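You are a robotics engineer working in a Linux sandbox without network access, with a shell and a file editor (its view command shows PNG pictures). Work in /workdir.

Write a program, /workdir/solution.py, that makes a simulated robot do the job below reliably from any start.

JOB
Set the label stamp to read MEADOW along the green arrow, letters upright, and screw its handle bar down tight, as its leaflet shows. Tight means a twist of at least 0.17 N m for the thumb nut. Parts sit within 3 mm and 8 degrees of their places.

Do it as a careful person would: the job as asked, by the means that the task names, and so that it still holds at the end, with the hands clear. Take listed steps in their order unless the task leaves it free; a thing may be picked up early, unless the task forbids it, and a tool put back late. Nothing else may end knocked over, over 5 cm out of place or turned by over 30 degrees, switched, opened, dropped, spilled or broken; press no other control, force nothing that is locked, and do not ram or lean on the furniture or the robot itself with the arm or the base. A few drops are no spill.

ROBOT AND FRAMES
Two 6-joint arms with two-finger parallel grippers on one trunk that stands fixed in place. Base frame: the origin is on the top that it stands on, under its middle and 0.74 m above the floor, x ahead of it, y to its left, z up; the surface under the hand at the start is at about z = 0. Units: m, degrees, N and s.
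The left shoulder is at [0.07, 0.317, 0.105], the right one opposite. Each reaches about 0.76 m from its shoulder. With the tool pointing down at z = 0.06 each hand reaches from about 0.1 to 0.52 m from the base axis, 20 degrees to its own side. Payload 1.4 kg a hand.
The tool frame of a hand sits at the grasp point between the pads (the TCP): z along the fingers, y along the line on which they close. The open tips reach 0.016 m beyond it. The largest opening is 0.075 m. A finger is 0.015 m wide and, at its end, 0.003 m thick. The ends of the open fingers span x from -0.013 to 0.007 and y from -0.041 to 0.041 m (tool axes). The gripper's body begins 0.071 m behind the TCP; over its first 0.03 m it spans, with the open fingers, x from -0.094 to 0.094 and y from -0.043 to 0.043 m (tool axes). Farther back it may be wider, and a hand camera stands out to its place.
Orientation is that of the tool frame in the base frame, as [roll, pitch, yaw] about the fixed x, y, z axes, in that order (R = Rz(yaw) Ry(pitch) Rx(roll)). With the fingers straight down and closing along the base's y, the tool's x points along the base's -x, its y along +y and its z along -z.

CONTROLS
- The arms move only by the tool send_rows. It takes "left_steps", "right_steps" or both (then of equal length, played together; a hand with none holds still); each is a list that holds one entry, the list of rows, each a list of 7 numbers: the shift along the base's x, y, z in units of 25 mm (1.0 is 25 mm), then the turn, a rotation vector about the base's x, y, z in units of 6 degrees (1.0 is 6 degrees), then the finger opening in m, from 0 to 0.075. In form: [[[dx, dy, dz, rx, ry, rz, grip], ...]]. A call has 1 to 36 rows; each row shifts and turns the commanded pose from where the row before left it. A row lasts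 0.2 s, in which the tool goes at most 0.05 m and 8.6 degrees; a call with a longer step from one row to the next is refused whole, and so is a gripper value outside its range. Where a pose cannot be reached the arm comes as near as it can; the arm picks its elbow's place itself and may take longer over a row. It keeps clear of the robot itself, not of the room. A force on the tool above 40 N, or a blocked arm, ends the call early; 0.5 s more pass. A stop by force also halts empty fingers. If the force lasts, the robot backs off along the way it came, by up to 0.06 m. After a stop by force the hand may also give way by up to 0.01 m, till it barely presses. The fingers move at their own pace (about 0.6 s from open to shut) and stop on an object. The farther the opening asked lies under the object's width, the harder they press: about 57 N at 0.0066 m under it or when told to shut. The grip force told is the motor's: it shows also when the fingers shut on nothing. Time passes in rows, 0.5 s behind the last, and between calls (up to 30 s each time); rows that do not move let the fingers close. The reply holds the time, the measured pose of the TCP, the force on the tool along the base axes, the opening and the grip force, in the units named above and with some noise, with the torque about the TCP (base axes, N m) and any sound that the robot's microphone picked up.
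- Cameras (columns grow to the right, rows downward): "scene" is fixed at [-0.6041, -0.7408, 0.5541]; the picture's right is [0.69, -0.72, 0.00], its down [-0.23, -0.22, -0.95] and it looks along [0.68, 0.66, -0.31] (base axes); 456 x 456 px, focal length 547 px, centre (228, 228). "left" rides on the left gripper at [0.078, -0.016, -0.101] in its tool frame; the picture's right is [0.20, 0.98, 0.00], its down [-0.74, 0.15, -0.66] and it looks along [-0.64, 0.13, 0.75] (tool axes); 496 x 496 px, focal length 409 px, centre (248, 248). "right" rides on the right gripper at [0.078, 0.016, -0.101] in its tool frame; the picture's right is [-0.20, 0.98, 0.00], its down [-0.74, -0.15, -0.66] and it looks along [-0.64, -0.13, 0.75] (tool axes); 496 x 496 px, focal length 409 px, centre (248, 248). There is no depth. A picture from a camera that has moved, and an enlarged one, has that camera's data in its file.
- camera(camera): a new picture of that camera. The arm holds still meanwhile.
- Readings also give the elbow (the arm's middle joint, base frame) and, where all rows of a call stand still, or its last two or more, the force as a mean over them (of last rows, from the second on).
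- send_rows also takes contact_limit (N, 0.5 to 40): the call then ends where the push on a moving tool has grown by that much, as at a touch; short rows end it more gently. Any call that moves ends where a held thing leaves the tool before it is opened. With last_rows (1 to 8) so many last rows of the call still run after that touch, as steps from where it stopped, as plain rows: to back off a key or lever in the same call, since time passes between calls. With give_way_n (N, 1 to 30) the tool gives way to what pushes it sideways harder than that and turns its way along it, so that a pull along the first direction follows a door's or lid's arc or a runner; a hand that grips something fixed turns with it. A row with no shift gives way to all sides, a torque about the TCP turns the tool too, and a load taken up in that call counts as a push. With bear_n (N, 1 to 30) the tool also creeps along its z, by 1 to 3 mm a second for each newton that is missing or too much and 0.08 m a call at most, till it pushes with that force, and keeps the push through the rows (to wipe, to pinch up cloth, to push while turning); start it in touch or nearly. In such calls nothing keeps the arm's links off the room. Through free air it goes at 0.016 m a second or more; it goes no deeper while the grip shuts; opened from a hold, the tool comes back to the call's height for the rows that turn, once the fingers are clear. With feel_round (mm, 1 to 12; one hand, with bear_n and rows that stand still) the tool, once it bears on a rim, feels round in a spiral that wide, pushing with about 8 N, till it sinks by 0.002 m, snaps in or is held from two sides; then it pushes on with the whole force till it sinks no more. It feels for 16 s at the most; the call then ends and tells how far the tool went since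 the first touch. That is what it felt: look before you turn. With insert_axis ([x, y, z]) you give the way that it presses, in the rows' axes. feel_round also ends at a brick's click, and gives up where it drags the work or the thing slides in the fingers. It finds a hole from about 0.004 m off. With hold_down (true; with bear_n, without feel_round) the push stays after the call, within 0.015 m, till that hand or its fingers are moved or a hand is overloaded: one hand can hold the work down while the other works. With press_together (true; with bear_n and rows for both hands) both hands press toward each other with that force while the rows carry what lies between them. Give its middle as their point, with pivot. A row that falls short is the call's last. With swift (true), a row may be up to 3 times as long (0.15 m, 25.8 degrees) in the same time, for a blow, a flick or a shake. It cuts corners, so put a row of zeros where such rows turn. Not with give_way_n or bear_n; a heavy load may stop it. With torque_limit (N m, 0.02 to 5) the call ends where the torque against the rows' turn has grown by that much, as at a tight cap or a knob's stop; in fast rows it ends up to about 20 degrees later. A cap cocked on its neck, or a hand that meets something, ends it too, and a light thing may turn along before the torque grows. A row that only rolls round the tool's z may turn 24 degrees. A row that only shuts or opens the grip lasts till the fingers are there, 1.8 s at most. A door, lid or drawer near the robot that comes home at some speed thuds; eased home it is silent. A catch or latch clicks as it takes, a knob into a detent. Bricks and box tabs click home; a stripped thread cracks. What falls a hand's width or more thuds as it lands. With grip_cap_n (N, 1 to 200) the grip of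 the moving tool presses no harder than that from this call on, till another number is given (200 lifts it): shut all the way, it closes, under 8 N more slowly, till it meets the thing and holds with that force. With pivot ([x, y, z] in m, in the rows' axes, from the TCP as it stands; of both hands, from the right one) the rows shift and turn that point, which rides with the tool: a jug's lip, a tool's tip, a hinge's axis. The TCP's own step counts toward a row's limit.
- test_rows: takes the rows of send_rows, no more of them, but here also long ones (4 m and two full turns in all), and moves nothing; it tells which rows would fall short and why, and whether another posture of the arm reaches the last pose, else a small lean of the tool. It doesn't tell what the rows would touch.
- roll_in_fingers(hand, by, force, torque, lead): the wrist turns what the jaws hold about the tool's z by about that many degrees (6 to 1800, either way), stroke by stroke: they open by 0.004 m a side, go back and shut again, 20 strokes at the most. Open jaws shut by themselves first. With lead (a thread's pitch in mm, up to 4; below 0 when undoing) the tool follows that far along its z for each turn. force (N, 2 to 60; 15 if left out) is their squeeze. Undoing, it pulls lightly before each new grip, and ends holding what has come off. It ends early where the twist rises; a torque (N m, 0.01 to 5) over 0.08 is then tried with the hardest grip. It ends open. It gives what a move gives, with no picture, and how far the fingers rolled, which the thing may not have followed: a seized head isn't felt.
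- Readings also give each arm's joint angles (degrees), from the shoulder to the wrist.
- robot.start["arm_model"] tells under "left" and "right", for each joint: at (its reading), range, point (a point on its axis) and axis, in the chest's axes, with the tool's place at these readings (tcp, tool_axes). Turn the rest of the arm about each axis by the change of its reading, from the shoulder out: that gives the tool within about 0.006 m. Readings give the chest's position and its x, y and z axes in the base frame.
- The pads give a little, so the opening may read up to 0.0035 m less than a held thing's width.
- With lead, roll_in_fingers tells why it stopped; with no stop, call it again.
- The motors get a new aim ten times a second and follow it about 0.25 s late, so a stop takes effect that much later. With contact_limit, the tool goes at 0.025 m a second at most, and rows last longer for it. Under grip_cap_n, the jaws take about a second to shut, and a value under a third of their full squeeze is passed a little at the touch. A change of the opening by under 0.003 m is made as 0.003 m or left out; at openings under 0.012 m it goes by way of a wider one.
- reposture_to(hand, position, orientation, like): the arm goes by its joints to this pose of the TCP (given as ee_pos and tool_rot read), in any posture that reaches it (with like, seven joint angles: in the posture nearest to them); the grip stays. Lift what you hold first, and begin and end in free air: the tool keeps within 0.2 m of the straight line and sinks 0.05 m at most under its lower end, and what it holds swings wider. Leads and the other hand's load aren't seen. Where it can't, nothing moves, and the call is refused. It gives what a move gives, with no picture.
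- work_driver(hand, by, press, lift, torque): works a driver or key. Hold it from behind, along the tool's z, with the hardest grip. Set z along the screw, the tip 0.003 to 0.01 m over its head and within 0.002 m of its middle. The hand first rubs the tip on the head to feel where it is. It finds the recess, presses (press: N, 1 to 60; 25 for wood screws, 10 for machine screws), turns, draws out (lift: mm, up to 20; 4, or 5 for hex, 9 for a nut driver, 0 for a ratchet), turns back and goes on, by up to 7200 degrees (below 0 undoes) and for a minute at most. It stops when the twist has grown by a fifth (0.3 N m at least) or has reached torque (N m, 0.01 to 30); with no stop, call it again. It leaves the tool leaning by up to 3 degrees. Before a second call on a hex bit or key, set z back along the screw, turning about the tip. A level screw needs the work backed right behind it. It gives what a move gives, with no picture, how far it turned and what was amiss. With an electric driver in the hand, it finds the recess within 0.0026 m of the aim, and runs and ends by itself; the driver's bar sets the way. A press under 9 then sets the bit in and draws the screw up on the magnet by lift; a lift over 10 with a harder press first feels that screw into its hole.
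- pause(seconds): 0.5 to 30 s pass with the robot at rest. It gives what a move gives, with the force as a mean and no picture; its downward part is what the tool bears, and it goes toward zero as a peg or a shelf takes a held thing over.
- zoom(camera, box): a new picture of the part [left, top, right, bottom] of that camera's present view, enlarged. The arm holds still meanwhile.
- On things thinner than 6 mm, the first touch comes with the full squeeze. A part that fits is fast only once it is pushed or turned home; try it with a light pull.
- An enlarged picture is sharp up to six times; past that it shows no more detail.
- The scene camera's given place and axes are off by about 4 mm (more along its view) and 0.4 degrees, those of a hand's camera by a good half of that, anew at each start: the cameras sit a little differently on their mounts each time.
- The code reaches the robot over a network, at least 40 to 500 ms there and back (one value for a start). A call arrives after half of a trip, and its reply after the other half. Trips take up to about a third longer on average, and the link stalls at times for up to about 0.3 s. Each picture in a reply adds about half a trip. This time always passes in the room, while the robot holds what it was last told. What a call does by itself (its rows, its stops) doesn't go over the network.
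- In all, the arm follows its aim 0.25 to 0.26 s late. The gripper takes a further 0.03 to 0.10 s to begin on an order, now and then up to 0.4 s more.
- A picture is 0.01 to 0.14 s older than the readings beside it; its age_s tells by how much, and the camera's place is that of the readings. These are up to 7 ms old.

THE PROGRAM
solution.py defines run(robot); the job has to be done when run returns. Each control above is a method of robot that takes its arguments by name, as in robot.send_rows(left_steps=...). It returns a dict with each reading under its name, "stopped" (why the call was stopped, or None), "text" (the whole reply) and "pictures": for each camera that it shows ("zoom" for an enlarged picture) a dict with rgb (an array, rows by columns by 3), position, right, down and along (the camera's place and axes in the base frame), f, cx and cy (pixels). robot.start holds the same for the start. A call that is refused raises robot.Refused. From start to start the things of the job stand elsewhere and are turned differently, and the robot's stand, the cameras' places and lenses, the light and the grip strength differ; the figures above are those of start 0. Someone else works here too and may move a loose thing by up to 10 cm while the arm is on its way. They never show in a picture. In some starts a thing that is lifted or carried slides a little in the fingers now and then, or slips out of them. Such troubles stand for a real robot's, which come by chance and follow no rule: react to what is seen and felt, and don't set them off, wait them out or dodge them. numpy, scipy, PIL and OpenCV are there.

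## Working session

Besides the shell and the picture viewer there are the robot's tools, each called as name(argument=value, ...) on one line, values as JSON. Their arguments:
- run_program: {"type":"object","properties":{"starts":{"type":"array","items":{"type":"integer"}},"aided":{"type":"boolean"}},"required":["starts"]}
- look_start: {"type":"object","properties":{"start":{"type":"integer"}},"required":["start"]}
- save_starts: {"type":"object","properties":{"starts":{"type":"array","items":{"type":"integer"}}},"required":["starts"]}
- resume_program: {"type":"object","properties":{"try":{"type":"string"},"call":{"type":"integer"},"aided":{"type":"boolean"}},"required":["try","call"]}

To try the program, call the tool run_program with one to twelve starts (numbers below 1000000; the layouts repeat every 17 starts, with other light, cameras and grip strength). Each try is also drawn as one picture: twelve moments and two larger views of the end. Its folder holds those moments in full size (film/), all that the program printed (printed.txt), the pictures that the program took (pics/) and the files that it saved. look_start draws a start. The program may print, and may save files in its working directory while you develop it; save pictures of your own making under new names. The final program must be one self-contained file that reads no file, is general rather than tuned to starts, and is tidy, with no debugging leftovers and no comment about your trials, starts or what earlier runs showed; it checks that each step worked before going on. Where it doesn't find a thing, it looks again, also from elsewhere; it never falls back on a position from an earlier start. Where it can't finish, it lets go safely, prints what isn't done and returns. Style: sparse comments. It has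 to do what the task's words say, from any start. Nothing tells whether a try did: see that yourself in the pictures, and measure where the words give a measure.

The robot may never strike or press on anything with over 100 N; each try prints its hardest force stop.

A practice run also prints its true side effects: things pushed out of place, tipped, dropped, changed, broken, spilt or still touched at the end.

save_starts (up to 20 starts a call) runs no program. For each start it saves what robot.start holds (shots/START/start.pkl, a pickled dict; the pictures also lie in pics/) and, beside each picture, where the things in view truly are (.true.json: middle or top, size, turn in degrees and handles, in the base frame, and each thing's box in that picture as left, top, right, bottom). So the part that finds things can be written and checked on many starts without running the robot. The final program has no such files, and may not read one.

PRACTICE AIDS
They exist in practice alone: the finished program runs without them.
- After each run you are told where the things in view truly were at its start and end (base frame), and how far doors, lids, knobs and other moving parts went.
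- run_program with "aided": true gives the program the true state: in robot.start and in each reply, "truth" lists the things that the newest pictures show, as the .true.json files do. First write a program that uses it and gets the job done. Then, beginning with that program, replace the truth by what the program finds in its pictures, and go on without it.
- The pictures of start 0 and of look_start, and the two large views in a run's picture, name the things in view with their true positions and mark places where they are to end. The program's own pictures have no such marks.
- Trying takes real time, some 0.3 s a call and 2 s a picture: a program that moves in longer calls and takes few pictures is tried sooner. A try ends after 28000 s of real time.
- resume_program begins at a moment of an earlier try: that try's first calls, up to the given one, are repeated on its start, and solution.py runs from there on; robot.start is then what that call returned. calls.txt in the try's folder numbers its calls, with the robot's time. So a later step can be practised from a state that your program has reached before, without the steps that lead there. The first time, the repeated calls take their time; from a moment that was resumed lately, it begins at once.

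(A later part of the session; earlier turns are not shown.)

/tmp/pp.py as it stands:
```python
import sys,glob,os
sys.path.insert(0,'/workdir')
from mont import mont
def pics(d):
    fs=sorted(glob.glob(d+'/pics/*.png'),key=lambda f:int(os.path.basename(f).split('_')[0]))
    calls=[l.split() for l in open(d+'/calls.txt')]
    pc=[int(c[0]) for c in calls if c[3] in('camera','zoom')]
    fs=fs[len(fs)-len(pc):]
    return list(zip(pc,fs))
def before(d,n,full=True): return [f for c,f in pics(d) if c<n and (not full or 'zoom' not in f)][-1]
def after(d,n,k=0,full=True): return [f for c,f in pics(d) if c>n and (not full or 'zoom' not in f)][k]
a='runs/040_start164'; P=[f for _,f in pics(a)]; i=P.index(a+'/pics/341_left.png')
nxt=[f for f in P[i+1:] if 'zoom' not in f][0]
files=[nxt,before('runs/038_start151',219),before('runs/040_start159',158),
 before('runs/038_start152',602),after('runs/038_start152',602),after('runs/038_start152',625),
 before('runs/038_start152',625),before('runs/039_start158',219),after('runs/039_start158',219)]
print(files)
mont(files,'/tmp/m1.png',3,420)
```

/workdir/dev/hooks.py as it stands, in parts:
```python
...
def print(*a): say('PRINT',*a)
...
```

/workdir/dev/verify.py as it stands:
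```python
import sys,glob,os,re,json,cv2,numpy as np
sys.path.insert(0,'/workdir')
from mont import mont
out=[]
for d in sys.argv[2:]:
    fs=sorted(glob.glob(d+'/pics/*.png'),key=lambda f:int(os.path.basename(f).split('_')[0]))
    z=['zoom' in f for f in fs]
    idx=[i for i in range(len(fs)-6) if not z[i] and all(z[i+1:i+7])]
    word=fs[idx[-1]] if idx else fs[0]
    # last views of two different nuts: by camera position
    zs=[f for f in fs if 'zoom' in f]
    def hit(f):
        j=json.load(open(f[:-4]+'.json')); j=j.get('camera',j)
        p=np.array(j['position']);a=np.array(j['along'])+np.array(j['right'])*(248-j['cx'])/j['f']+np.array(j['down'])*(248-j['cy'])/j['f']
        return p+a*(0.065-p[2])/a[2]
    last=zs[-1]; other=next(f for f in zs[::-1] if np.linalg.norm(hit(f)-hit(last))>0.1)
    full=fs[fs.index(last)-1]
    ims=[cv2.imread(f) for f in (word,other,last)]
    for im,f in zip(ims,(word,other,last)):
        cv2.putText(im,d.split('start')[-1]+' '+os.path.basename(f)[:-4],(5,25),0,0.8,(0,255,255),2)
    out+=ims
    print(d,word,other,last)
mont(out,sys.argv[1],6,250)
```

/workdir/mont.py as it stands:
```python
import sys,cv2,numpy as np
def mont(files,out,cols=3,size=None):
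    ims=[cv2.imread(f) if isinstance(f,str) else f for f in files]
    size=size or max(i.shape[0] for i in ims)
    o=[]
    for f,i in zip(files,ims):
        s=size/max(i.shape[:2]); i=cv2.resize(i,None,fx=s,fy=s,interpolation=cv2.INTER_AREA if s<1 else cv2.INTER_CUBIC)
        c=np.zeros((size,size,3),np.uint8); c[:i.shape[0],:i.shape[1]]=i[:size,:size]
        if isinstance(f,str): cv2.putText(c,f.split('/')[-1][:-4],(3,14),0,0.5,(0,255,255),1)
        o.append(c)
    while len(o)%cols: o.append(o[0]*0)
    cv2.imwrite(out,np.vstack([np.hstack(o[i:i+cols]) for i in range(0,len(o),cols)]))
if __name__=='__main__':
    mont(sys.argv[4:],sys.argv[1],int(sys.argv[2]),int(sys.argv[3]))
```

run_program(starts=[188,189,190,191,192,193])

```text
start 188: the program ran to its end; ended at 1603 s after 859 calls; force stops 0; side effects: none; picture: runs/054_start188/film.png
truly, at the start (base frame, m): letter block middle [0.451, -0.013, 0.017], turned 80.0 degrees; letter block middle [0.48, 0.28, 0.017], turned 85.0 degrees; letter block middle [0.237, 0.224, 0.017], turned 69.0 degrees; letter block middle [0.472, 0.222, 0.017], turned 166.0 degrees; letter block middle [0.531, 0.35, 0.017], turned -127.0 degrees; letter block middle [0.205, 0.16, 0.017], turned 27.0 degrees; handle bar middle [0.348, -0.338, 0.032], turned 150.0 degrees; thumb nut middle [0.333, -0.118, 0.007], turned -135.0 degrees; letter holder middle [0.337, 0.305, 0.009], turned -90.0 degrees; stamp frame middle [0.352, 0.06, 0.044], turned -90.0 degrees; toadstool cap middle [0.332, -0.54, 0.01], turned -90.0 degrees; stamp leaflet middle [0.629, 0.065, 0.133], turned -89.0 degrees; toadstool cap middle [0.377, -0.6, 0.01], turned -90.0 degrees
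truly, at the end (base frame, m): letter block middle [0.352, 0.116, 0.028], turned -90.0 degrees; letter block middle [0.352, 0.094, 0.028], turned -90.0 degrees; letter block middle [0.352, 0.072, 0.028], turned -90.0 degrees; letter block middle [0.352, 0.05, 0.028], turned -90.0 degrees; letter block middle [0.352, 0.005, 0.028], turned -90.0 degrees; handle bar middle [0.352, 0.06, 0.077], turned 89.0 degrees; thumb nut middle [0.353, 0.145, 0.064], turned 74.0 degrees; thumb nut middle [0.351, -0.025, 0.064], turned -146.0 degrees; toy lantern middle [0.242, -0.511, 0.049], turned -90.0 degrees; toadstool stem middle [0.242, -0.553, 0.033], turned -90.0 degrees; toadstool stem middle [0.242, -0.595, 0.033], turned -90.0 degrees; letter holder middle [0.337, 0.305, 0.009], turned -90.0 degrees; peg holder middle [0.242, -0.595, 0.01], turned -90.0 degrees; toadstool cap middle [0.332, -0.54, 0.01], turned -90.0 degrees; chimney pot middle [0.242, -0.637, 0.027], turned -90.0 degrees; toadstool stem middle [0.242, -0.679, 0.033], turned -90.0 degrees
Setback: the thumb nut 1 has moved
Setback: the thumb nut 2 has moved
Setback: the left hand does not get to its place
Done: the stamp reads MEADOW and both thumb nuts are tight.

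start 189: the program ran to its end; ended at 1430 s after 718 calls; force stops 0; side effects: none; picture: runs/054_start189/film.png
truly, at the start (base frame, m): letter block middle [0.205, 0.003, 0.017], turned 96.0 degrees; letter block middle [0.46, 0.027, 0.017], turned 151.0 degrees; letter block middle [0.236, -0.105, 0.017], turned -167.0 degrees; letter block middle [0.426, 0.115, 0.017], turned -166.0 degrees; letter block middle [0.448, 0.171, 0.017], turned -62.0 degrees; letter block middle [0.257, 0.024, 0.017], turned 179.0 degrees; handle bar middle [0.268, -0.411, 0.032], turned 102.0 degrees; thumb nut middle [0.278, -0.226, 0.007], turned 141.0 degrees; thumb nut middle [0.485, -0.295, 0.007], turned 165.0 degrees; letter holder middle [0.337, 0.205, 0.009], turned -90.0 degrees; stamp frame middle [0.352, -0.04, 0.044], turned -90.0 degrees; stamp leaflet middle [0.615, -0.042, 0.133], turned -88.0 degrees; toadstool cap middle [0.332, -0.64, 0.01], turned -90.0 degrees; toadstool cap middle [0.377, -0.7, 0.01], turned -90.0 degrees
truly, at the end (base frame, m): letter block middle [0.352, 0.016, 0.028], turned -90.0 degrees; letter block middle [0.352, -0.006, 0.028], turned -90.0 degrees; letter block middle [0.352, -0.029, 0.028], turned -90.0 degrees; letter block middle [0.352, -0.05, 0.028], turned -90.0 degrees; letter block middle [0.352, -0.095, 0.028], turned -90.0 degrees; handle bar middle [0.352, -0.04, 0.077], turned 90.0 degrees; thumb nut middle [0.353, 0.045, 0.064], turned 60.0 degrees; thumb nut middle [0.352, -0.125, 0.064], turned 1.0 degrees; toy lantern middle [0.242, -0.611, 0.049], turned -90.0 degrees; toadstool stem middle [0.242, -0.653, 0.033], turned -90.0 degrees; letter holder middle [0.337, 0.205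, 0.009], turned -90.0 degrees; toadstool stem middle [0.242, -0.695, 0.033], turned -90.0 degrees; toadstool cap middle [0.332, -0.64, 0.01], turned -90.0 degrees; peg holder middle [0.242, -0.695, 0.01], turned -90.0 degrees; toadstool cap middle [0.377, -0.7, 0.01], turned -90.0 degrees; toadstool stem middle [0.242, -0.779, 0.033], turned -90.0 degrees
Done: the stamp reads MEADOW and both thumb nuts are tight.

start 190: the program ran to its end; ended at 1550 s after 875 calls; force stops 0; side effects: none; picture: runs/054_start190/film.png
truly, at the start (base frame, m): letter block middle [0.426, -0.045, 0.017], turned 150.0 degrees; letter block middle [0.435, 0.194, 0.017], turned -25.0 degrees; letter block middle [0.504, 0.286, 0.017], turned -177.0 degrees; letter block middle [0.207, 0.236, 0.017], turned -161.0 degrees; letter block middle [0.382, 0.4, 0.017], turned 54.0 degrees; handle bar middle [0.162, -0.215, 0.032], turned 89.0 degrees; thumb nut middle [0.446, 0.04, 0.007], turned -173.0 degrees; thumb nut middle [0.425, -0.117, 0.007], turned 15.0 degrees; letter holder middle [0.337, 0.205, 0.009], turned -90.0 degrees; stamp frame middle [0.352, -0.04, 0.044], turned -90.0 degrees; stamp leaflet middle [0.591, 0.013, 0.133], turned -93.0 degrees; toy lantern middle [0.242, -0.611, 0.049], turned -90.0 degrees; toadstool cap middle [0.332, -0.64, 0.01], turned -90.0 degrees; toadstool stem middle [0.242, -0.653, 0.033], turned -90.0 degrees; toadstool cap middle [0.377, -0.7, 0.01], turned -90.0 degrees; toadstool stem middle [0.242, -0.695, 0.033], turned -90.0 degrees
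truly, at the end (base frame, m): letter block middle [0.352, 0.015, 0.028], turned -90.0 degrees; letter block middle [0.352, -0.007, 0.028], turned -91.0 degrees; letter block middle [0.352, -0.029, 0.028], turned -90.0 degrees; letter block middle [0.352, -0.051, 0.028], turned -90.0 degrees; letter block middle [0.352, -0.095, 0.028], turned -90.0 degrees; handle bar middle [0.352, -0.041, 0.077], turned 90.0 degrees; thumb nut middle [0.353, 0.045, 0.064], turned -65.0 degrees; thumb nut middle [0.351, -0.125, 0.064], turned -167.0 degrees; toy lantern middle [0.242, -0.611, 0.049], turned -90.0 degrees; toadstool stem middle [0.242, -0.653, 0.033], turned -90.0 degrees; letter holder middle [0.337, 0.205, 0.009], turned -90.0 degrees; toadstool stem middle [0.242, -0.695, 0.033], turned -90.0 degrees; toadstool cap middle [0.332, -0.64, 0.01], turned -90.0 degrees; peg holder middle [0.242, -0.695, 0.01], turned -90.0 degrees; chimney pot middle [0.242, -0.737, 0.027], turned -90.0 degrees; toadstool cap middle [0.377, -0.7, 0.01], turned -90.0 degrees
Setback: the letter O is not where it was
Done: the stamp reads MEADOW and both thumb nuts are tight.

start 191: the program ran to its end; ended at 1380 s after 715 calls; force stops 0; side effects: none; picture: runs/054_start191/film.png
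truly, at the start (base frame, m): letter block middle [0.074, 0.039, 0.017], turned 114.0 degrees; letter block middle [0.474, 0.0, 0.017], turned -84.0 degrees; letter block middle [0.243, -0.062, 0.017], turned -130.0 degrees; letter block middle [0.43, 0.234, 0.017], turned 133.0 degrees; letter block middle [0.442, -0.112, 0.017], turned -101.0 degrees; letter block middle [0.278, 0.003, 0.017], turned 155.0 degrees; handle bar middle [0.416, -0.305, 0.032], turned -110.0 degrees; thumb nut middle [0.228, -0.143, 0.007], turned -105.0 degrees; thumb nut middle [0.195, -0.025, 0.007], turned 72.0 degrees; letter holder middle [0.337, 0.155, 0.009], turned -90.0 degrees; stamp frame middle [0.352, -0.09, 0.044], turned -90.0 degrees; stamp leaflet middle [0.619, -0.123, 0.133], turned -86.0 degrees
truly, at the end (base frame, m): letter block middle [0.352, -0.035, 0.028], turned -90.0 degrees; letter block middle [0.353, -0.056, 0.028], turned -90.0 degrees; letter block middle [0.352, -0.1, 0.028], turned -90.0 degrees; letter block middle [0.352, -0.144, 0.028], turned -90.0 degrees; handle bar middle [0.352, -0.09, 0.077], turned -91.0 degrees; thumb nut middle [0.352, -0.175, 0.064], turned -116.0 degrees; thumb nut middle [0.353, -0.005, 0.064], turned -152.0 degrees; toy lantern middle [0.242, -0.661, 0.049], turned -90.0 degrees; letter holder middle [0.337, 0.155, 0.009], turned -90.0 degrees; toadstool stem middle [0.242, -0.703, 0.033], turned -90.0 degrees; moss tin middle [0.157, 0.715, 0.01], turned -70.0 degrees; charcoal carton middle [0.237, 0.715, 0.01], turned -96.0 degrees; toadstool cap middle [0.332, -0.69, 0.01], turned -90.0 degrees; toadstool stem middle [0.242, -0.745, 0.033], turned -90.0 degrees; peg holder middle [0.242, -0.745, 0.01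], turned -90.0 degrees; coir tablet middle [0.317, 0.72, 0.01], turned -90.0 degrees
Done: the stamp reads MEADOW and both thumb nuts are tight.

start 192: the program ran to its end; ended at 1399 s after 776 calls; force stops 0; side effects: none; picture: runs/054_start192/film.png
truly, at the start (base frame, m): letter block middle [0.389, 0.112, 0.017], turned -179.0 degrees; letter block middle [0.125, 0.169, 0.017], turned 179.0 degrees; letter block middle [0.177, 0.073, 0.017], turned 81.0 degrees; letter block middle [0.404, 0.003, 0.017], turned 74.0 degrees; letter block middle [0.376, 0.389, 0.017], turned 3.0 degrees; letter block middle [0.394, 0.046, 0.017], turned 97.0 degrees; handle bar middle [0.302, -0.242, 0.032], turned 100.0 degrees; thumb nut middle [0.229, -0.208, 0.007], turned -63.0 degrees; thumb nut middle [0.224, 0.135, 0.007], turned -151.0 degrees; letter holder middle [0.287, 0.305, 0.009], turned -90.0 degrees; stamp frame middle [0.302, 0.06, 0.044], turned -90.0 degrees; stamp leaflet middle [0.56, 0.014, 0.133], turned -89.0 degrees; peg holder middle [0.192, -0.595, 0.01], turned -90.0 degrees
truly, at the end (base frame, m): letter block middle [0.302, 0.115, 0.028], turned -90.0 degrees; letter block middle [0.302, 0.093, 0.028], turned -90.0 degrees; letter block middle [0.302, 0.071, 0.028], turned -90.0 degrees; letter block middle [0.302, 0.049, 0.028], turned -90.0 degrees; handle bar middle [0.302, 0.061, 0.077], turned -90.0 degrees; thumb nut middle [0.301, -0.025, 0.064], turned 33.0 degrees; thumb nut middle [0.302, 0.145, 0.064], turned -4.0 degrees; toy lantern middle [0.192, -0.511, 0.049], turned -90.0 degrees; toadstool stem middle [0.192, -0.553, 0.033], turned -90.0 degrees; letter holder middle [0.287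, 0.305, 0.009], turned -90.0 degrees; toadstool stem middle [0.192, -0.595, 0.033], turned -90.0 degrees; toadstool cap middle [0.282, -0.54, 0.01], turned -90.0 degrees; peg holder middle [0.192, -0.595, 0.01], turned -90.0 degrees; toadstool cap middle [0.327, -0.6, 0.01], turned -90.0 degrees; toadstool cap middle [0.287, -0.665, 0.01], turned -90.0 degrees; stamp frame middle [0.302, 0.06, 0.044], turned -90.0 degrees
Setback: the right arm stopped in row 7 (right hand): the held thing left the tool; the commanded pose is now the measured one
Done: the stamp reads MEADOW and both thumb nuts are tight.

start 193: the program ran to its end; ended at 1438 s after 750 calls; force stops 0; side effects: none; picture: runs/054_start193/film.png
truly, at the start (base frame, m): letter block middle [0.109, -0.066, 0.017], turned -3.0 degrees; letter block middle [0.207, -0.165, 0.017], turned -139.0 degrees; letter block middle [0.435, -0.297, 0.017], turned -108.0 degrees; letter block middle [0.271, -0.098, 0.017], turned -180.0 degrees; letter block middle [0.464, -0.142, 0.017], turned 165.0 degrees; handle bar middle [0.189, -0.445, 0.032], turned 147.0 degrees; thumb nut middle [0.232, -0.256, 0.007], turned 146.0 degrees; thumb nut middle [0.31, -0.293, 0.007], turned 140.0 degrees; stamp frame middle [0.352, -0.14, 0.044], turned -90.0 degrees; letter holder middle [0.337, 0.105, 0.009], turned -90.0 degrees; stamp leaflet middle [0.629, -0.182, 0.133], turned -90.0 degrees; plant feed carton middle [0.392, 0.665, 0.01], turned -82.0 degrees; coir tablet middle [0.317, 0.67, 0.01], turned -90.0 degrees; charcoal carton middle [0.237, 0.665, 0.01], turned -96.0 degrees
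truly, at the end (base frame, m): letter block middle [0.352, -0.108, 0.028], turned -90.0 degrees; letter block middle [0.352, -0.129, 0.028], turned -90.0 degrees; letter block middle [0.352, -0.152, 0.028], turned -90.0 degrees; letter block middle [0.352, -0.173, 0.028], turned -90.0 degrees; letter block middle [0.352, -0.196, 0.028], turned -90.0 degrees; handle bar middle [0.351, -0.14, 0.077], turned -90.0 degrees; thumb nut middle [0.353, -0.055, 0.064], turned 88.0 degrees; thumb nut middle [0.352, -0.225, 0.064], turned -87.0 degrees; stamp frame middle [0.352, -0.14, 0.044], turned -90.0 degrees; toy lantern middle [0.242, -0.711, 0.049], turned -90.0 degrees; letter holder middle [0.337, 0.105, 0.009], turned -90.0 degrees; plant feed carton middle [0.392, 0.665, 0.01], turned -82.0 degrees; toadstool stem middle [0.242, -0.753, 0.033], turned -90.0 degrees; toadstool cap middle [0.332, -0.74, 0.01], turned -90.0 degrees; toadstool stem middle [0.242, -0.795, 0.033], turned -90.0 degrees; peg holder middle [0.242, -0.795, 0.01], turned -90.0 degrees
Done: the stamp reads MEADOW and both thumb nuts are tight.
```

```bash
cd /workdir && python3 dev/verify.py /tmp/v1.png runs/054_start* >/dev/null
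```

```text
(no output)
```

View /tmp/v1.png

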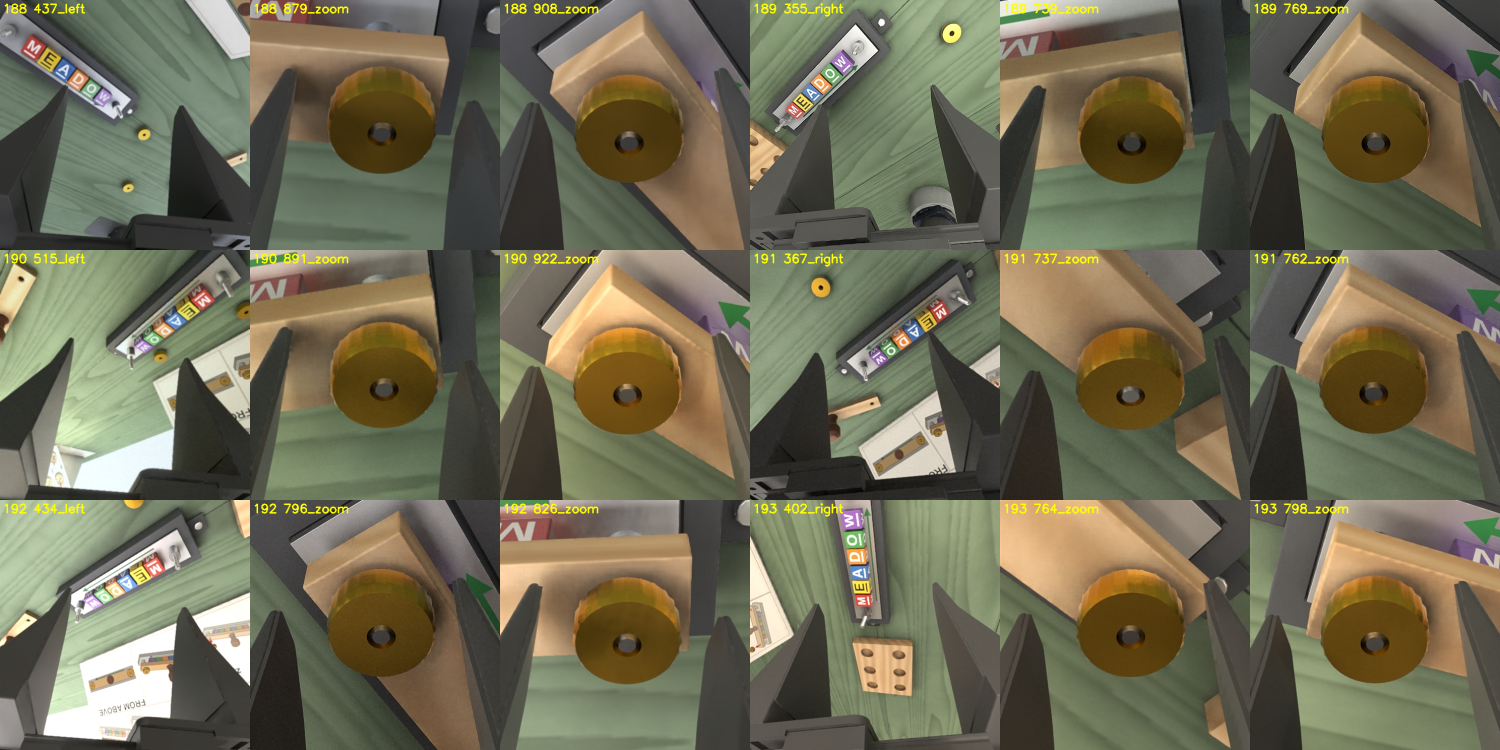

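```bash
cd /workdir && for s in 188 190 192; do echo $s $(grep pause runs/054_start$s/calls.txt | awk '{printf "%s ", $1}'); done; python3 - <<'E'
exec(open('/tmp/pp.py').read().split("a='runs")[0])
def pauses(d): return [int(l.split()[0]) for l in open(d+'/calls.txt') if 'pause' in l]
fs=[]
d='runs/054_start188'; p=pauses(d)
for n in p[:3]: fs+=[before(d,n),after(d,n)]
d='runs/054_start190'; n=pauses(d)[0]; fs+=[before(d,n),after(d,n),after(d,n,2)]
d='runs/054_start192'; n=pauses(d)[0]; fs+=[before(d,n),after(d,n),after(d,n,1)]
print(fs); mont(fs,'/tmp/m1.png',4,360)
E
```

```text
188 454 623 625 627 629 639 658 827 829 831 853
190 370 677 679 681 843 846 848 869
192 88 589 591 747 749 751 770
['runs/054_start188/pics/500_right.png', 'runs/054_start188/pics/507_right.png', 'runs/054_start188/pics/660_right.png', 'runs/054_start188/pics/694_right.png', 'runs/054_start188/pics/660_right.png', 'runs/054_start188/pics/694_right.png', 'runs/054_start190/pics/408_left.png', 'runs/054_start190/pics/410_left.png', 'runs/054_start190/pics/424_left.png', 'runs/054_start192/pics/101_right.png', 'runs/054_start192/pics/111_right.png', 'runs/054_start192/pics/123_left.png']
```

View /tmp/m1.png

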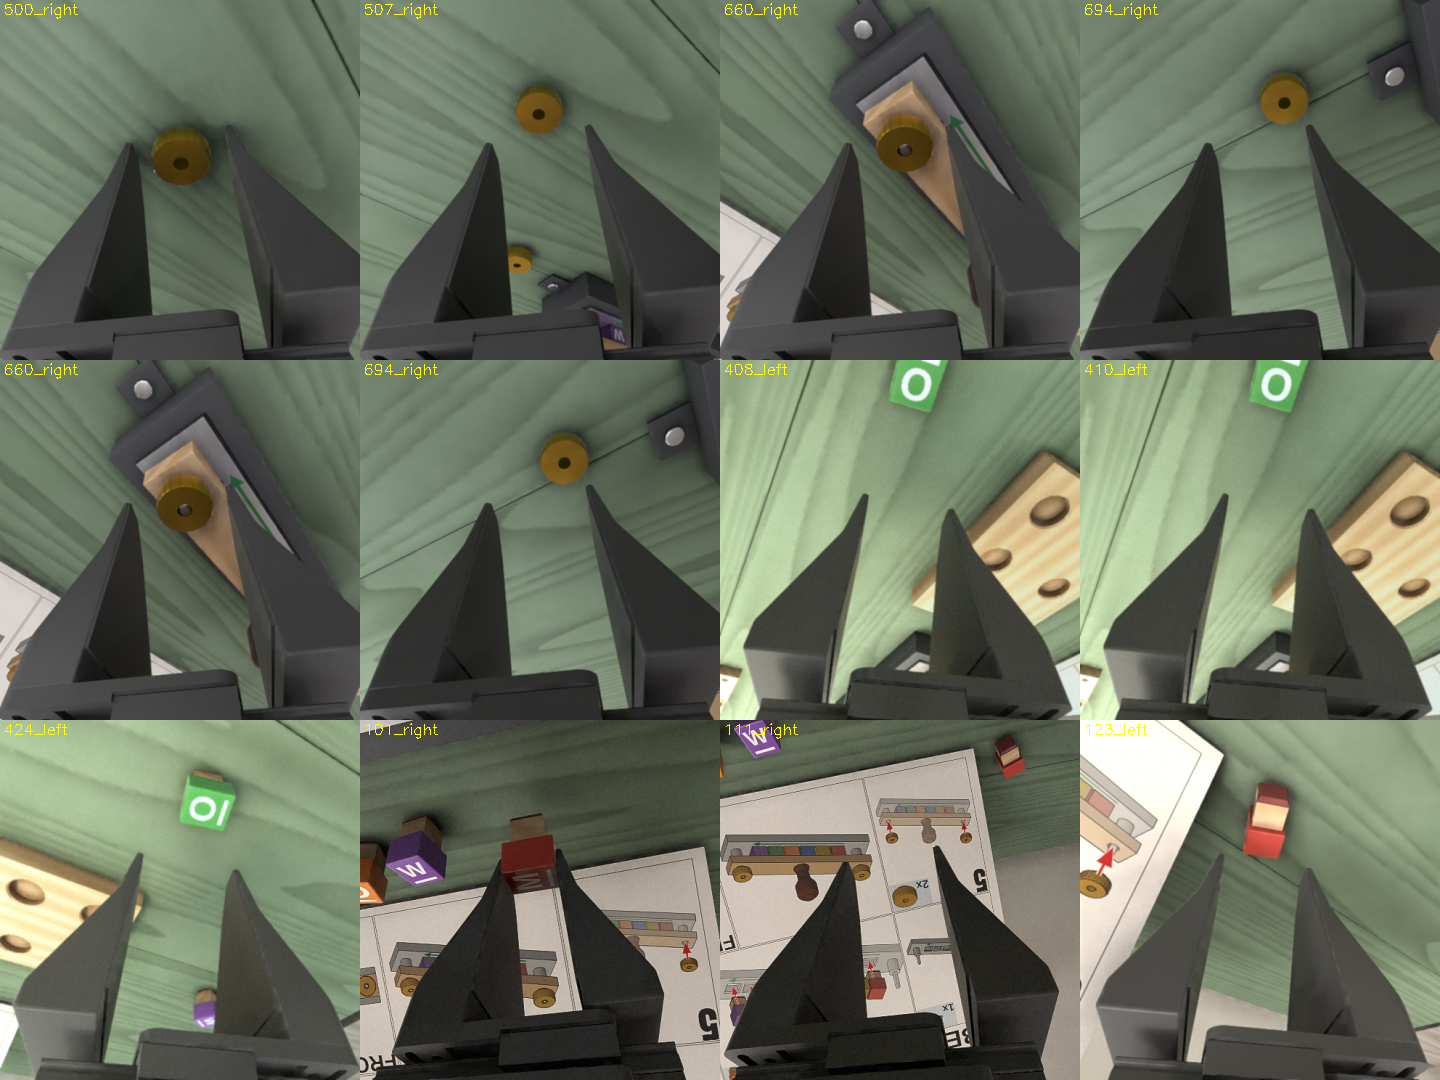

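```bash
cd /workdir && sed -n 632,700p runs/054_start188/calls.txt | awk '{printf "%s %s %s | ", $1,$2,$4}'; python3 - <<'E'
exec(open('/tmp/pp.py').read().split("a='runs")[0])
d='runs/054_start188'
fs=[f for c,f in pics(d) if 632<c<700 and 'zoom' not in f]
print(fs); mont(fs[:12],'/tmp/m1.png',4,360)
E
```

```text
632 1116.6 send_rows | 633 1117.5 test_rows | 634 1117.7 test_rows | 635 1118.7 reposture_to | 636 1118.9 test_rows | 637 1122.8 send_rows | 638 1123.1 camera | 639 1125.0 pause | 640 1126.1 reposture_to | 641 1126.3 test_rows | 642 1131.0 send_rows | 643 1131.2 test_rows | 644 1131.5 test_rows | 645 1132.5 reposture_to | 646 1132.7 test_rows | 647 1139.5 send_rows | 648 1139.7 camera | 649 1142.5 send_rows | 650 1142.7 camera | 651 1144.5 send_rows | 652 1146.0 send_rows | 653 1147.5 send_rows | 654 1149.1 send_rows | 655 1150.6 send_rows | 656 1152.2 send_rows | 657 1153.7 send_rows | 658 1155.5 pause | 659 1155.8 test_rows | 660 1156.0 test_rows | 661 1157.0 reposture_to | 662 1157.3 test_rows | 663 1165.2 send_rows | 664 1171.3 send_rows | 665 1171.5 camera | 666 1174.2 send_rows | 667 1174.5 camera | 668 1176.2 send_rows | 669 1177.7 send_rows | 670 1179.3 send_rows | 671 1180.8 send_rows | 672 1182.3 send_rows | 673 1183.8 send_rows | 674 1185.4 send_rows | 675 1187.3 send_rows | 676 1189.5 send_rows | 677 1189.8 camera | 678 1190.1 zoom | 679 1191.2 reposture_to | 680 1191.5 test_rows | 681 1199.5 send_rows | 682 1205.0 send_rows | 683 1205.2 camera | 684 1205.6 zoom | 685 1207.6 send_rows | 686 1209.1 send_rows | 687 1210.6 send_rows | 688 1212.2 send_rows | 689 1212.4 camera | 690 1212.7 zoom | 691 1214.6 send_rows | 692 1216.2 send_rows | 693 1217.7 send_rows | 694 1219.2 send_rows | 695 1219.5 camera | 696 1219.8 zoom | 697 1221.7 send_rows | 698 1223.2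 send_rows | 699 1223.5 camera | 700 1223.8 zoom | ['runs/054_start188/pics/694_right.png', 'runs/054_start188/pics/704_left.png', 'runs/054_start188/pics/706_left.png', 'runs/054_start188/pics/722_left.png', 'runs/054_start188/pics/724_left.png', 'runs/054_start188/pics/734_left.png', 'runs/054_start188/pics/740_left.png', 'runs/054_start188/pics/746_left.png', 'runs/054_start188/pics/752_left.png', 'runs/054_start188/pics/756_left.png']
```

View /tmp/m1.png

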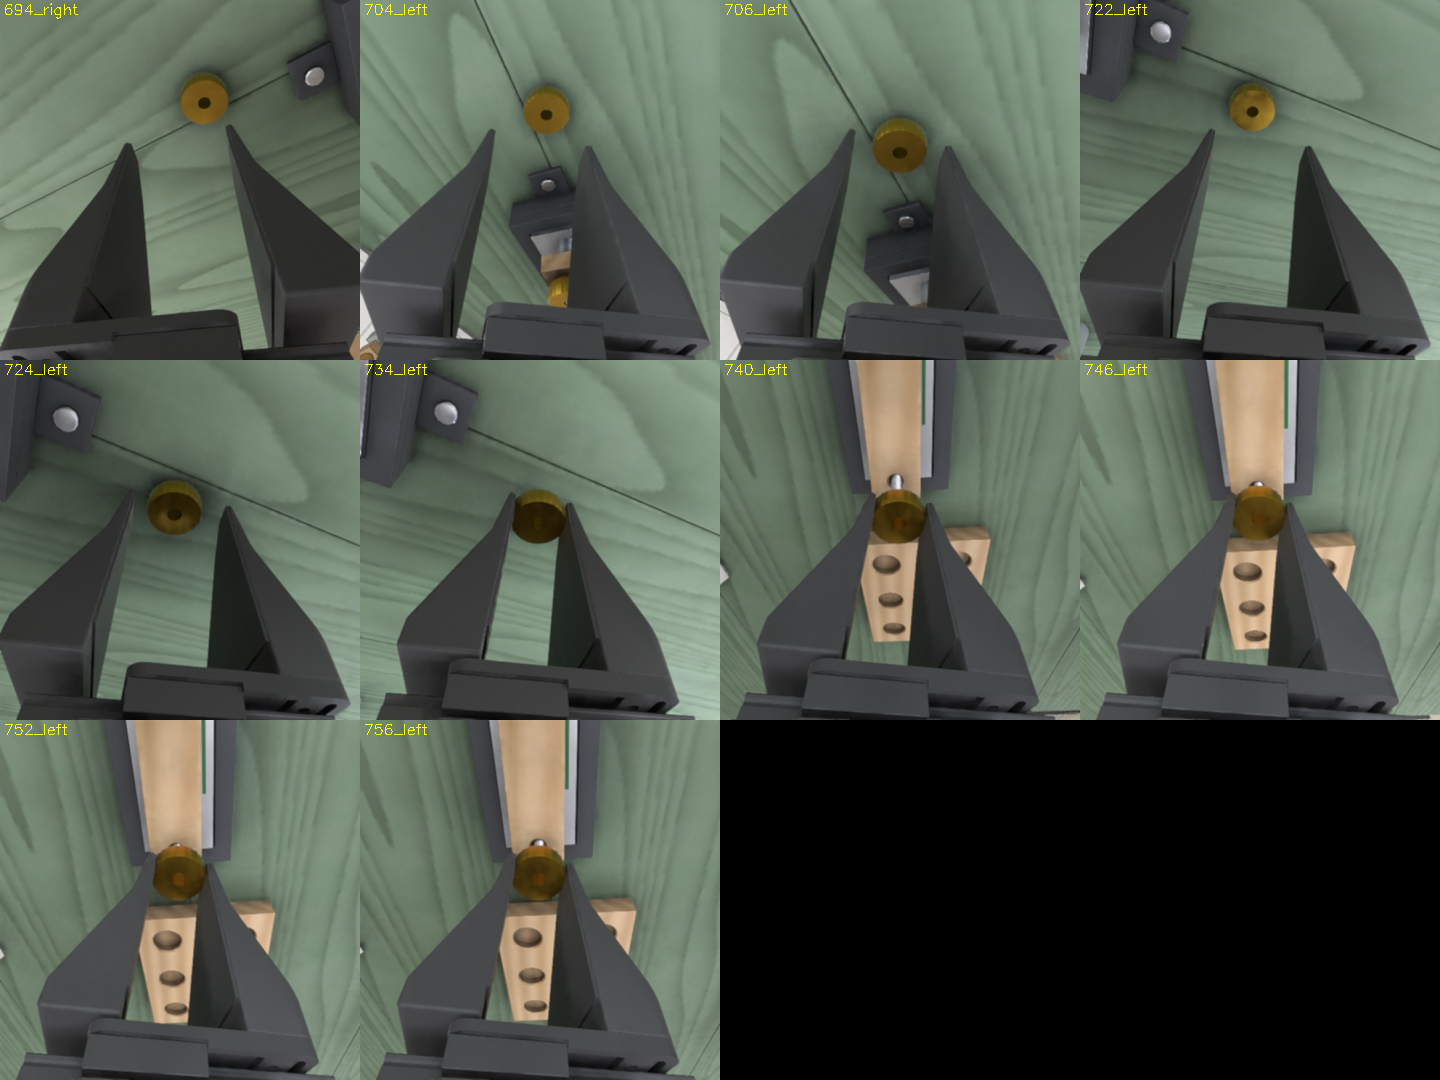

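run_program(starts=[194,195,196,197,198,199])

```text
start 194: the program ran to its end; ended at 1447 s after 787 calls; force stops 0; side effects: none; picture: runs/055_start194/film.png
truly, at the start (base frame, m): letter block middle [0.445, -0.011, 0.017], turned 63.0 degrees; letter block middle [0.276, -0.081, 0.017], turned -127.0 degrees; letter block middle [0.366, 0.279, 0.017], turned 11.0 degrees; letter block middle [0.203, 0.071, 0.017], turned 158.0 degrees; letter block middle [0.163, -0.069, 0.017], turned 23.0 degrees; handle bar middle [0.196, -0.2, 0.032], turned -19.0 degrees; thumb nut middle [0.432, -0.184, 0.007], turned -36.0 degrees; thumb nut middle [0.366, -0.358, 0.007], turned -108.0 degrees; letter holder middle [0.337, 0.155, 0.009], turned -90.0 degrees; stamp frame middle [0.352, -0.09, 0.044], turned -90.0 degrees; stamp leaflet middle [0.608, -0.058, 0.133], turned -80.0 degrees
truly, at the end (base frame, m): letter block middle [0.352, -0.034, 0.028], turned -90.0 degrees; letter block middle [0.353, -0.056, 0.028], turned -90.0 degrees; letter block middle [0.352, -0.078, 0.028], turned -90.0 degrees; letter block middle [0.352, -0.1, 0.028], turned -90.0 degrees; letter block middle [0.352, -0.123, 0.028], turned -90.0 degrees; letter block middle [0.352, -0.145, 0.028], turned -90.0 degrees; handle bar middle [0.352, -0.089, 0.077], turned -90.0 degrees; thumb nut middle [0.352, -0.175, 0.064], turned -66.0 degrees; thumb nut middle [0.353, -0.005, 0.064], turned -107.0 degrees; toy lantern middle [0.242, -0.661, 0.049], turned -90.0 degrees; letter holder middle [0.337, 0.155, 0.009], turned -90.0 degrees; toadstool stem middle [0.242, -0.703, 0.033], turned -90.0 degrees; toadstool cap middle [0.332, -0.69,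 0.01], turned -90.0 degrees; peg holder middle [0.242, -0.745, 0.01], turned -90.0 degrees; stamp frame middle [0.352, -0.09, 0.044], turned -90.0 degrees; toadstool cap middle [0.377, -0.75, 0.01], turned -90.0 degrees
Setback: the right arm stopped in row 6 (right hand): the held thing left the tool; the commanded pose is now the measured one
Done: the stamp reads MEADOW and both thumb nuts are tight.

start 195: the program ran to its end; ended at 1380 s after 783 calls; force stops 0; side effects: none; picture: runs/055_start195/film.png
truly, at the start (base frame, m): letter block middle [0.395, 0.147, 0.017], turned 164.0 degrees; letter block middle [0.397, 0.069, 0.017], turned 77.0 degrees; letter block middle [0.146, 0.286, 0.017], turned -30.0 degrees; letter block middle [0.173, 0.073, 0.017], turned -130.0 degrees; letter block middle [0.205, 0.386, 0.017], turned 82.0 degrees; handle bar middle [0.119, 0.044, 0.032], turned 89.0 degrees; thumb nut middle [0.368, -0.214, 0.007], turned 152.0 degrees; thumb nut middle [0.264, -0.329, 0.007], turned 130.0 degrees; letter holder middle [0.287, 0.255, 0.009], turned -90.0 degrees; stamp leaflet middle [0.562, 0.064, 0.133], turned -88.0 degrees; stamp frame middle [0.302, 0.01, 0.044], turned -90.0 degrees; toadstool cap middle [0.282, -0.59, 0.01], turned -90.0 degrees; toy lantern middle [0.192, -0.561, 0.049], turned -90.0 degrees; toadstool cap middle [0.327, -0.65, 0.01], turned -90.0 degrees; toadstool stem middle [0.192, -0.603, 0.033], turned -90.0 degrees; toadstool stem middle [0.192, -0.645, 0.033], turned -90.0 degrees
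truly, at the end (base frame, m): letter block middle [0.303, 0.065, 0.028], turned -90.0 degrees; letter block middle [0.302, 0.043, 0.028], turned -91.0 degrees; letter block middle [0.302, 0.021, 0.028], turned -90.0 degrees; letter block middle [0.302, 0.0, 0.028], turned -90.0 degrees; letter block middle [0.302, -0.044, 0.028], turned -90.0 degrees; handle bar middle [0.302, 0.01, 0.077], turned 89.0 degrees; thumb nut middle [0.301, -0.075, 0.064], turned 166.0 degrees; thumb nut middle [0.302, 0.095, 0.064], turned 135.0 degrees; toy lantern middle [0.192, -0.561, 0.049], turned -90.0 degrees; toadstool stem middle [0.192, -0.603, 0.033], turned -90.0 degrees; letter holder middle [0.287, 0.255, 0.009], turned -90.0 degrees; toadstool stem middle [0.192, -0.645, 0.033], turned -90.0 degrees; toadstool cap middle [0.282, -0.59, 0.01], turned -90.0 degrees; peg holder middle [0.192, -0.645, 0.01], turned -90.0 degrees; chimney pot middle [0.192, -0.687, 0.027], turned -90.0 degrees; toadstool cap middle [0.327, -0.65, 0.01], turned -90.0 degrees
Done: the stamp reads MEADOW and both thumb nuts are tight.

start 196: the program ran to its end; ended at 1653 s after 708 calls; force stops 0; side effects: none; picture: runs/055_start196/film.png
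truly, at the start (base frame, m): letter block middle [0.39, 0.292, 0.017], turned 2.0 degrees; letter block middle [0.172, 0.006, 0.017], turned 19.0 degrees; letter block middle [0.256, 0.269, 0.017], turned 72.0 degrees; letter block middle [0.232, 0.084, 0.017], turned 14.0 degrees; letter block middle [0.323, 0.303, 0.017], turned 169.0 degrees; letter block middle [0.426, -0.082, 0.017], turned 163.0 degrees; handle bar middle [0.379, -0.48, 0.032], turned 143.0 degrees; thumb nut middle [0.274, 0.014, 0.007], turned 77.0 degrees; thumb nut middle [0.234, -0.255, 0.007], turned 152.0 degrees; letter holder middle [0.337, 0.155, 0.009], turned -90.0 degrees; stamp frame middle [0.352, -0.09, 0.044], turned -90.0 degrees; stamp leaflet middle [0.567, 0.002, 0.133], turned -88.0 degrees; toy lantern middle [0.242, -0.661, 0.049], turned -90.0 degrees; toadstool cap middle [0.332, -0.69, 0.01], turned -90.0 degrees; plant feed carton middle [0.392, 0.715, 0.01], turned -82.0 degrees; toadstool stem middle [0.242, -0.703, 0.033], turned -90.0 degrees
truly, at the end (base frame, m): letter block middle [0.352, -0.1, 0.028], turned -90.0 degrees; letter block middle [0.352, -0.122, 0.028], turned -91.0 degrees; letter block middle [0.351, -0.145, 0.028], turned -90.0 degrees; handle bar middle [0.352, -0.09, 0.077], turned 90.0 degrees; thumb nut middle [0.351, -0.175, 0.064], turned 84.0 degrees; toy lantern middle [0.242, -0.661, 0.049], turned -90.0 degrees; toadstool stem middle [0.242, -0.703, 0.033], turned -90.0 degrees; moss tin middle [0.157, 0.715, 0.01], turned -70.0 degrees; letter holder middle [0.337, 0.155, 0.009], turned -90.0 degrees; toadstool cap middle [0.332, -0.69, 0.01], turned -90.0 degrees; toadstool stem middle [0.242, -0.745, 0.033], turned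 -90.0 degrees; peg holder middle [0.242, -0.745, 0.01], turned -90.0 degrees; stamp frame middle [0.352, -0.09, 0.044], turned -90.0 degrees; plant feed carton middle [0.392, 0.715, 0.01], turned -82.0 degrees
Setback: the right arm stopped in row 33 (right hand): the held thing left the tool; the commanded pose is now the measured one
Done: the stamp reads MEADOW and both thumb nuts are tight.

start 197: the program ran to its end; ended at 1760 s after 832 calls; force stops 0; side effects: none; picture: runs/055_start197/film.png
truly, at the start (base frame, m): letter block middle [0.469, 0.242, 0.017], turned -24.0 degrees; letter block middle [0.281, -0.007, 0.017], turned 39.0 degrees; letter block middle [0.469, -0.09, 0.017], turned -147.0 degrees; letter block middle [0.264, -0.093, 0.017], turned -79.0 degrees; letter block middle [0.162, 0.138, 0.017], turned -73.0 degrees; letter block middle [0.547, 0.24, 0.017], turned -11.0 degrees; handle bar middle [0.394, -0.308, 0.032], turned -15.0 degrees; thumb nut middle [0.145, -0.129, 0.007], turned 177.0 degrees; letter holder middle [0.337, 0.205, 0.009], turned -90.0 degrees; stamp frame middle [0.352, -0.04, 0.044], turned -90.0 degrees; stamp leaflet middle [0.612, -0.011, 0.133], turned -87.0 degrees; toadstool cap middle [0.332, -0.64, 0.01], turned -90.0 degrees; toadstool cap middle [0.377, -0.7, 0.01], turned -90.0 degrees; peg holder middle [0.242, -0.695, 0.01], turned -90.0 degrees
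truly, at the end (base frame, m): letter block middle [0.352, 0.015, 0.028], turned -90.0 degrees; letter block middle [0.352, -0.006, 0.028], turned -90.0 degrees; letter block middle [0.352, -0.028, 0.028], turned -90.0 degrees; letter block middle [0.352, -0.05, 0.028], turned -90.0 degrees; letter block middle [0.352, -0.095, 0.028], turned -90.0 degrees; handle bar middle [0.352, -0.04, 0.077], turned -91.0 degrees; thumb nut middle [0.353, 0.045, 0.064], turned -78.0 degrees; thumb nut middle [0.352, -0.125, 0.064], turned 151.0 degrees; toy lantern middle [0.242, -0.611, 0.049], turned -90.0 degrees; toadstool stem middle [0.242, -0.653, 0.033], turned -90.0 degrees; letter holder middle [0.337, 0.205, 0.009], turned -90.0 degrees; toadstool stem middle [0.242, -0.695, 0.033], turned -90.0 degrees; toadstool cap middle [0.332, -0.64, 0.01], turned -90.0 degrees; peg holder middle [0.242, -0.695, 0.01], turned -90.0 degrees; toadstool cap middle [0.377, -0.7, 0.01], turned -90.0 degrees; stamp frame middle [0.352, -0.04, 0.044], turned -90.0 degrees
Setback: the letter W is not where it was
Setback: the letter W is not where it was
Setback: the right arm stopped in row 15 (right hand): the held thing left the tool; the commanded pose is now the measured one
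Done: the stamp reads MEADOW and both thumb nuts are tight.

start 198: the program ran to its end; ended at 1349 s after 737 calls; force stops 0; side effects: none; picture: runs/055_start198/film.png
truly, at the start (base frame, m): letter block middle [0.136, 0.234, 0.017], turned 4.0 degrees; letter block middle [0.492, 0.084, 0.017], turned -109.0 degrees; letter block middle [0.458, 0.25, 0.017], turned 3.0 degrees; letter block middle [0.435, 0.43, 0.017], turned -5.0 degrees; letter block middle [0.254, 0.138, 0.017], turned 23.0 degrees; letter block middle [0.224, -0.008, 0.017], turned 31.0 degrees; handle bar middle [0.223, -0.195, 0.032], turned -19.0 degrees; thumb nut middle [0.452, -0.027, 0.007], turned 178.0 degrees; thumb nut middle [0.379, -0.114, 0.007], turned -32.0 degrees; letter holder middle [0.337, 0.305, 0.009], turned -90.0 degrees; stamp frame middle [0.352, 0.06, 0.044], turned -90.0 degrees; toy lantern middle [0.242, -0.511, 0.049], turned -90.0 degrees; toadstool cap middle [0.332, -0.54, 0.01], turned -90.0 degrees; toadstool stem middle [0.242, -0.553, 0.033], turned -90.0 degrees; toadstool cap middle [0.377, -0.6, 0.01], turned -90.0 degrees; peg holder middle [0.242, -0.595, 0.01], turned -90.0 degrees
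truly, at the end (base frame, m): letter block middle [0.352, 0.115, 0.028], turned -90.0 degrees; letter block middle [0.352, 0.093, 0.028], turned -90.0 degrees; letter block middle [0.352, 0.071, 0.028], turned -90.0 degrees; letter block middle [0.352, 0.049, 0.028], turned -90.0 degrees; letter block middle [0.352, 0.005, 0.028], turned -90.0 degrees; handle bar middle [0.352, 0.059, 0.077], turned -91.0 degrees; thumb nut middle [0.353, 0.145, 0.064], turned -57.0 degrees; thumb nut middle [0.351, -0.025, 0.064], turned -59.0 degrees; toy lantern middle [0.242, -0.511, 0.049], turned -90.0 degrees; toadstool stem middle [0.242, -0.553, 0.033], turned -90.0 degrees; toadstool stem middle [0.242, -0.595, 0.033], turned -90.0 degrees; letter holder middle [0.337, 0.305, 0.009], turned -90.0 degrees; peg holder middle [0.242, -0.595, 0.01], turned -90.0 degrees; toadstool cap middle [0.332, -0.54, 0.01], turned -90.0 degrees; chimney pot middle [0.242, -0.637, 0.027], turned -90.0 degrees; toadstool stem middle [0.242, -0.679, 0.033], turned -90.0 degrees
Done: the stamp reads MEADOW and both thumb nuts are tight.

start 199: the program ran to its end; ended at 1436 s after 731 calls; force stops 0; side effects: none; picture: runs/055_start199/film.png
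truly, at the start (base frame, m): letter block middle [0.176, 0.205, 0.017], turned 129.0 degrees; letter block middle [0.263, -0.014, 0.017], turned -140.0 degrees; letter block middle [0.228, -0.129, 0.017], turned 17.0 degrees; letter block middle [0.443, 0.042, 0.017], turned 22.0 degrees; letter block middle [0.228, 0.022, 0.01], turned 21.0 degrees; letter block middle [0.448, -0.097, 0.017], turned 131.0 degrees; handle bar middle [0.463, -0.318, 0.032], turned -103.0 degrees; thumb nut middle [0.33, -0.339, 0.007], turned -121.0 degrees; thumb nut middle [0.275, -0.431, 0.007], turned -32.0 degrees; stamp frame middle [0.352, -0.14, 0.044], turned -90.0 degrees; letter holder middle [0.333, 0.099, 0.009], turned -93.0 degrees; stamp leaflet middle [0.617, -0.17, 0.133], turned -92.0 degrees
truly, at the end (base frame, m): letter block middle [0.352, -0.085, 0.028], turned -90.0 degrees; letter block middle [0.352, -0.172, 0.028], turned -90.0 degrees; letter block middle [0.352, -0.195, 0.028], turned -90.0 degrees; handle bar middle [0.352, -0.14, 0.077], turned -90.0 degrees; thumb nut middle [0.353, -0.055, 0.064], turned 91.0 degrees; thumb nut middle [0.351, -0.225, 0.064], turned -29.0 degrees; toy lantern middle [0.242, -0.711, 0.049], turned -90.0 degrees; stamp frame middle [0.352, -0.14, 0.044], turned -90.0 degrees; letter holder middle [0.333, 0.099, 0.009], turned -93.0 degrees; toadstool stem middle [0.242, -0.753, 0.033], turned -90.0 degrees; toadstool cap middle [0.332, -0.74, 0.01], turned -90.0 degrees; peg holder middle [0.242, -0.795, 0.01], turned -90.0 degrees
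Done: the stamp reads MEADOW and both thumb nuts are tight.
```

```bash
cd /workdir && python3 dev/verify.py /tmp/v1.png runs/055_start* >/dev/null; for s in 194 196 197; do echo $s $(grep pause runs/055_start$s/calls.txt | awk '{printf "%s ", $1}'); done
```

```text
194 545 547 565 747 749 751 753 781
196 355 519 678 680 682 684 686 702
197 303 315 359 609 611 804 806 826
```

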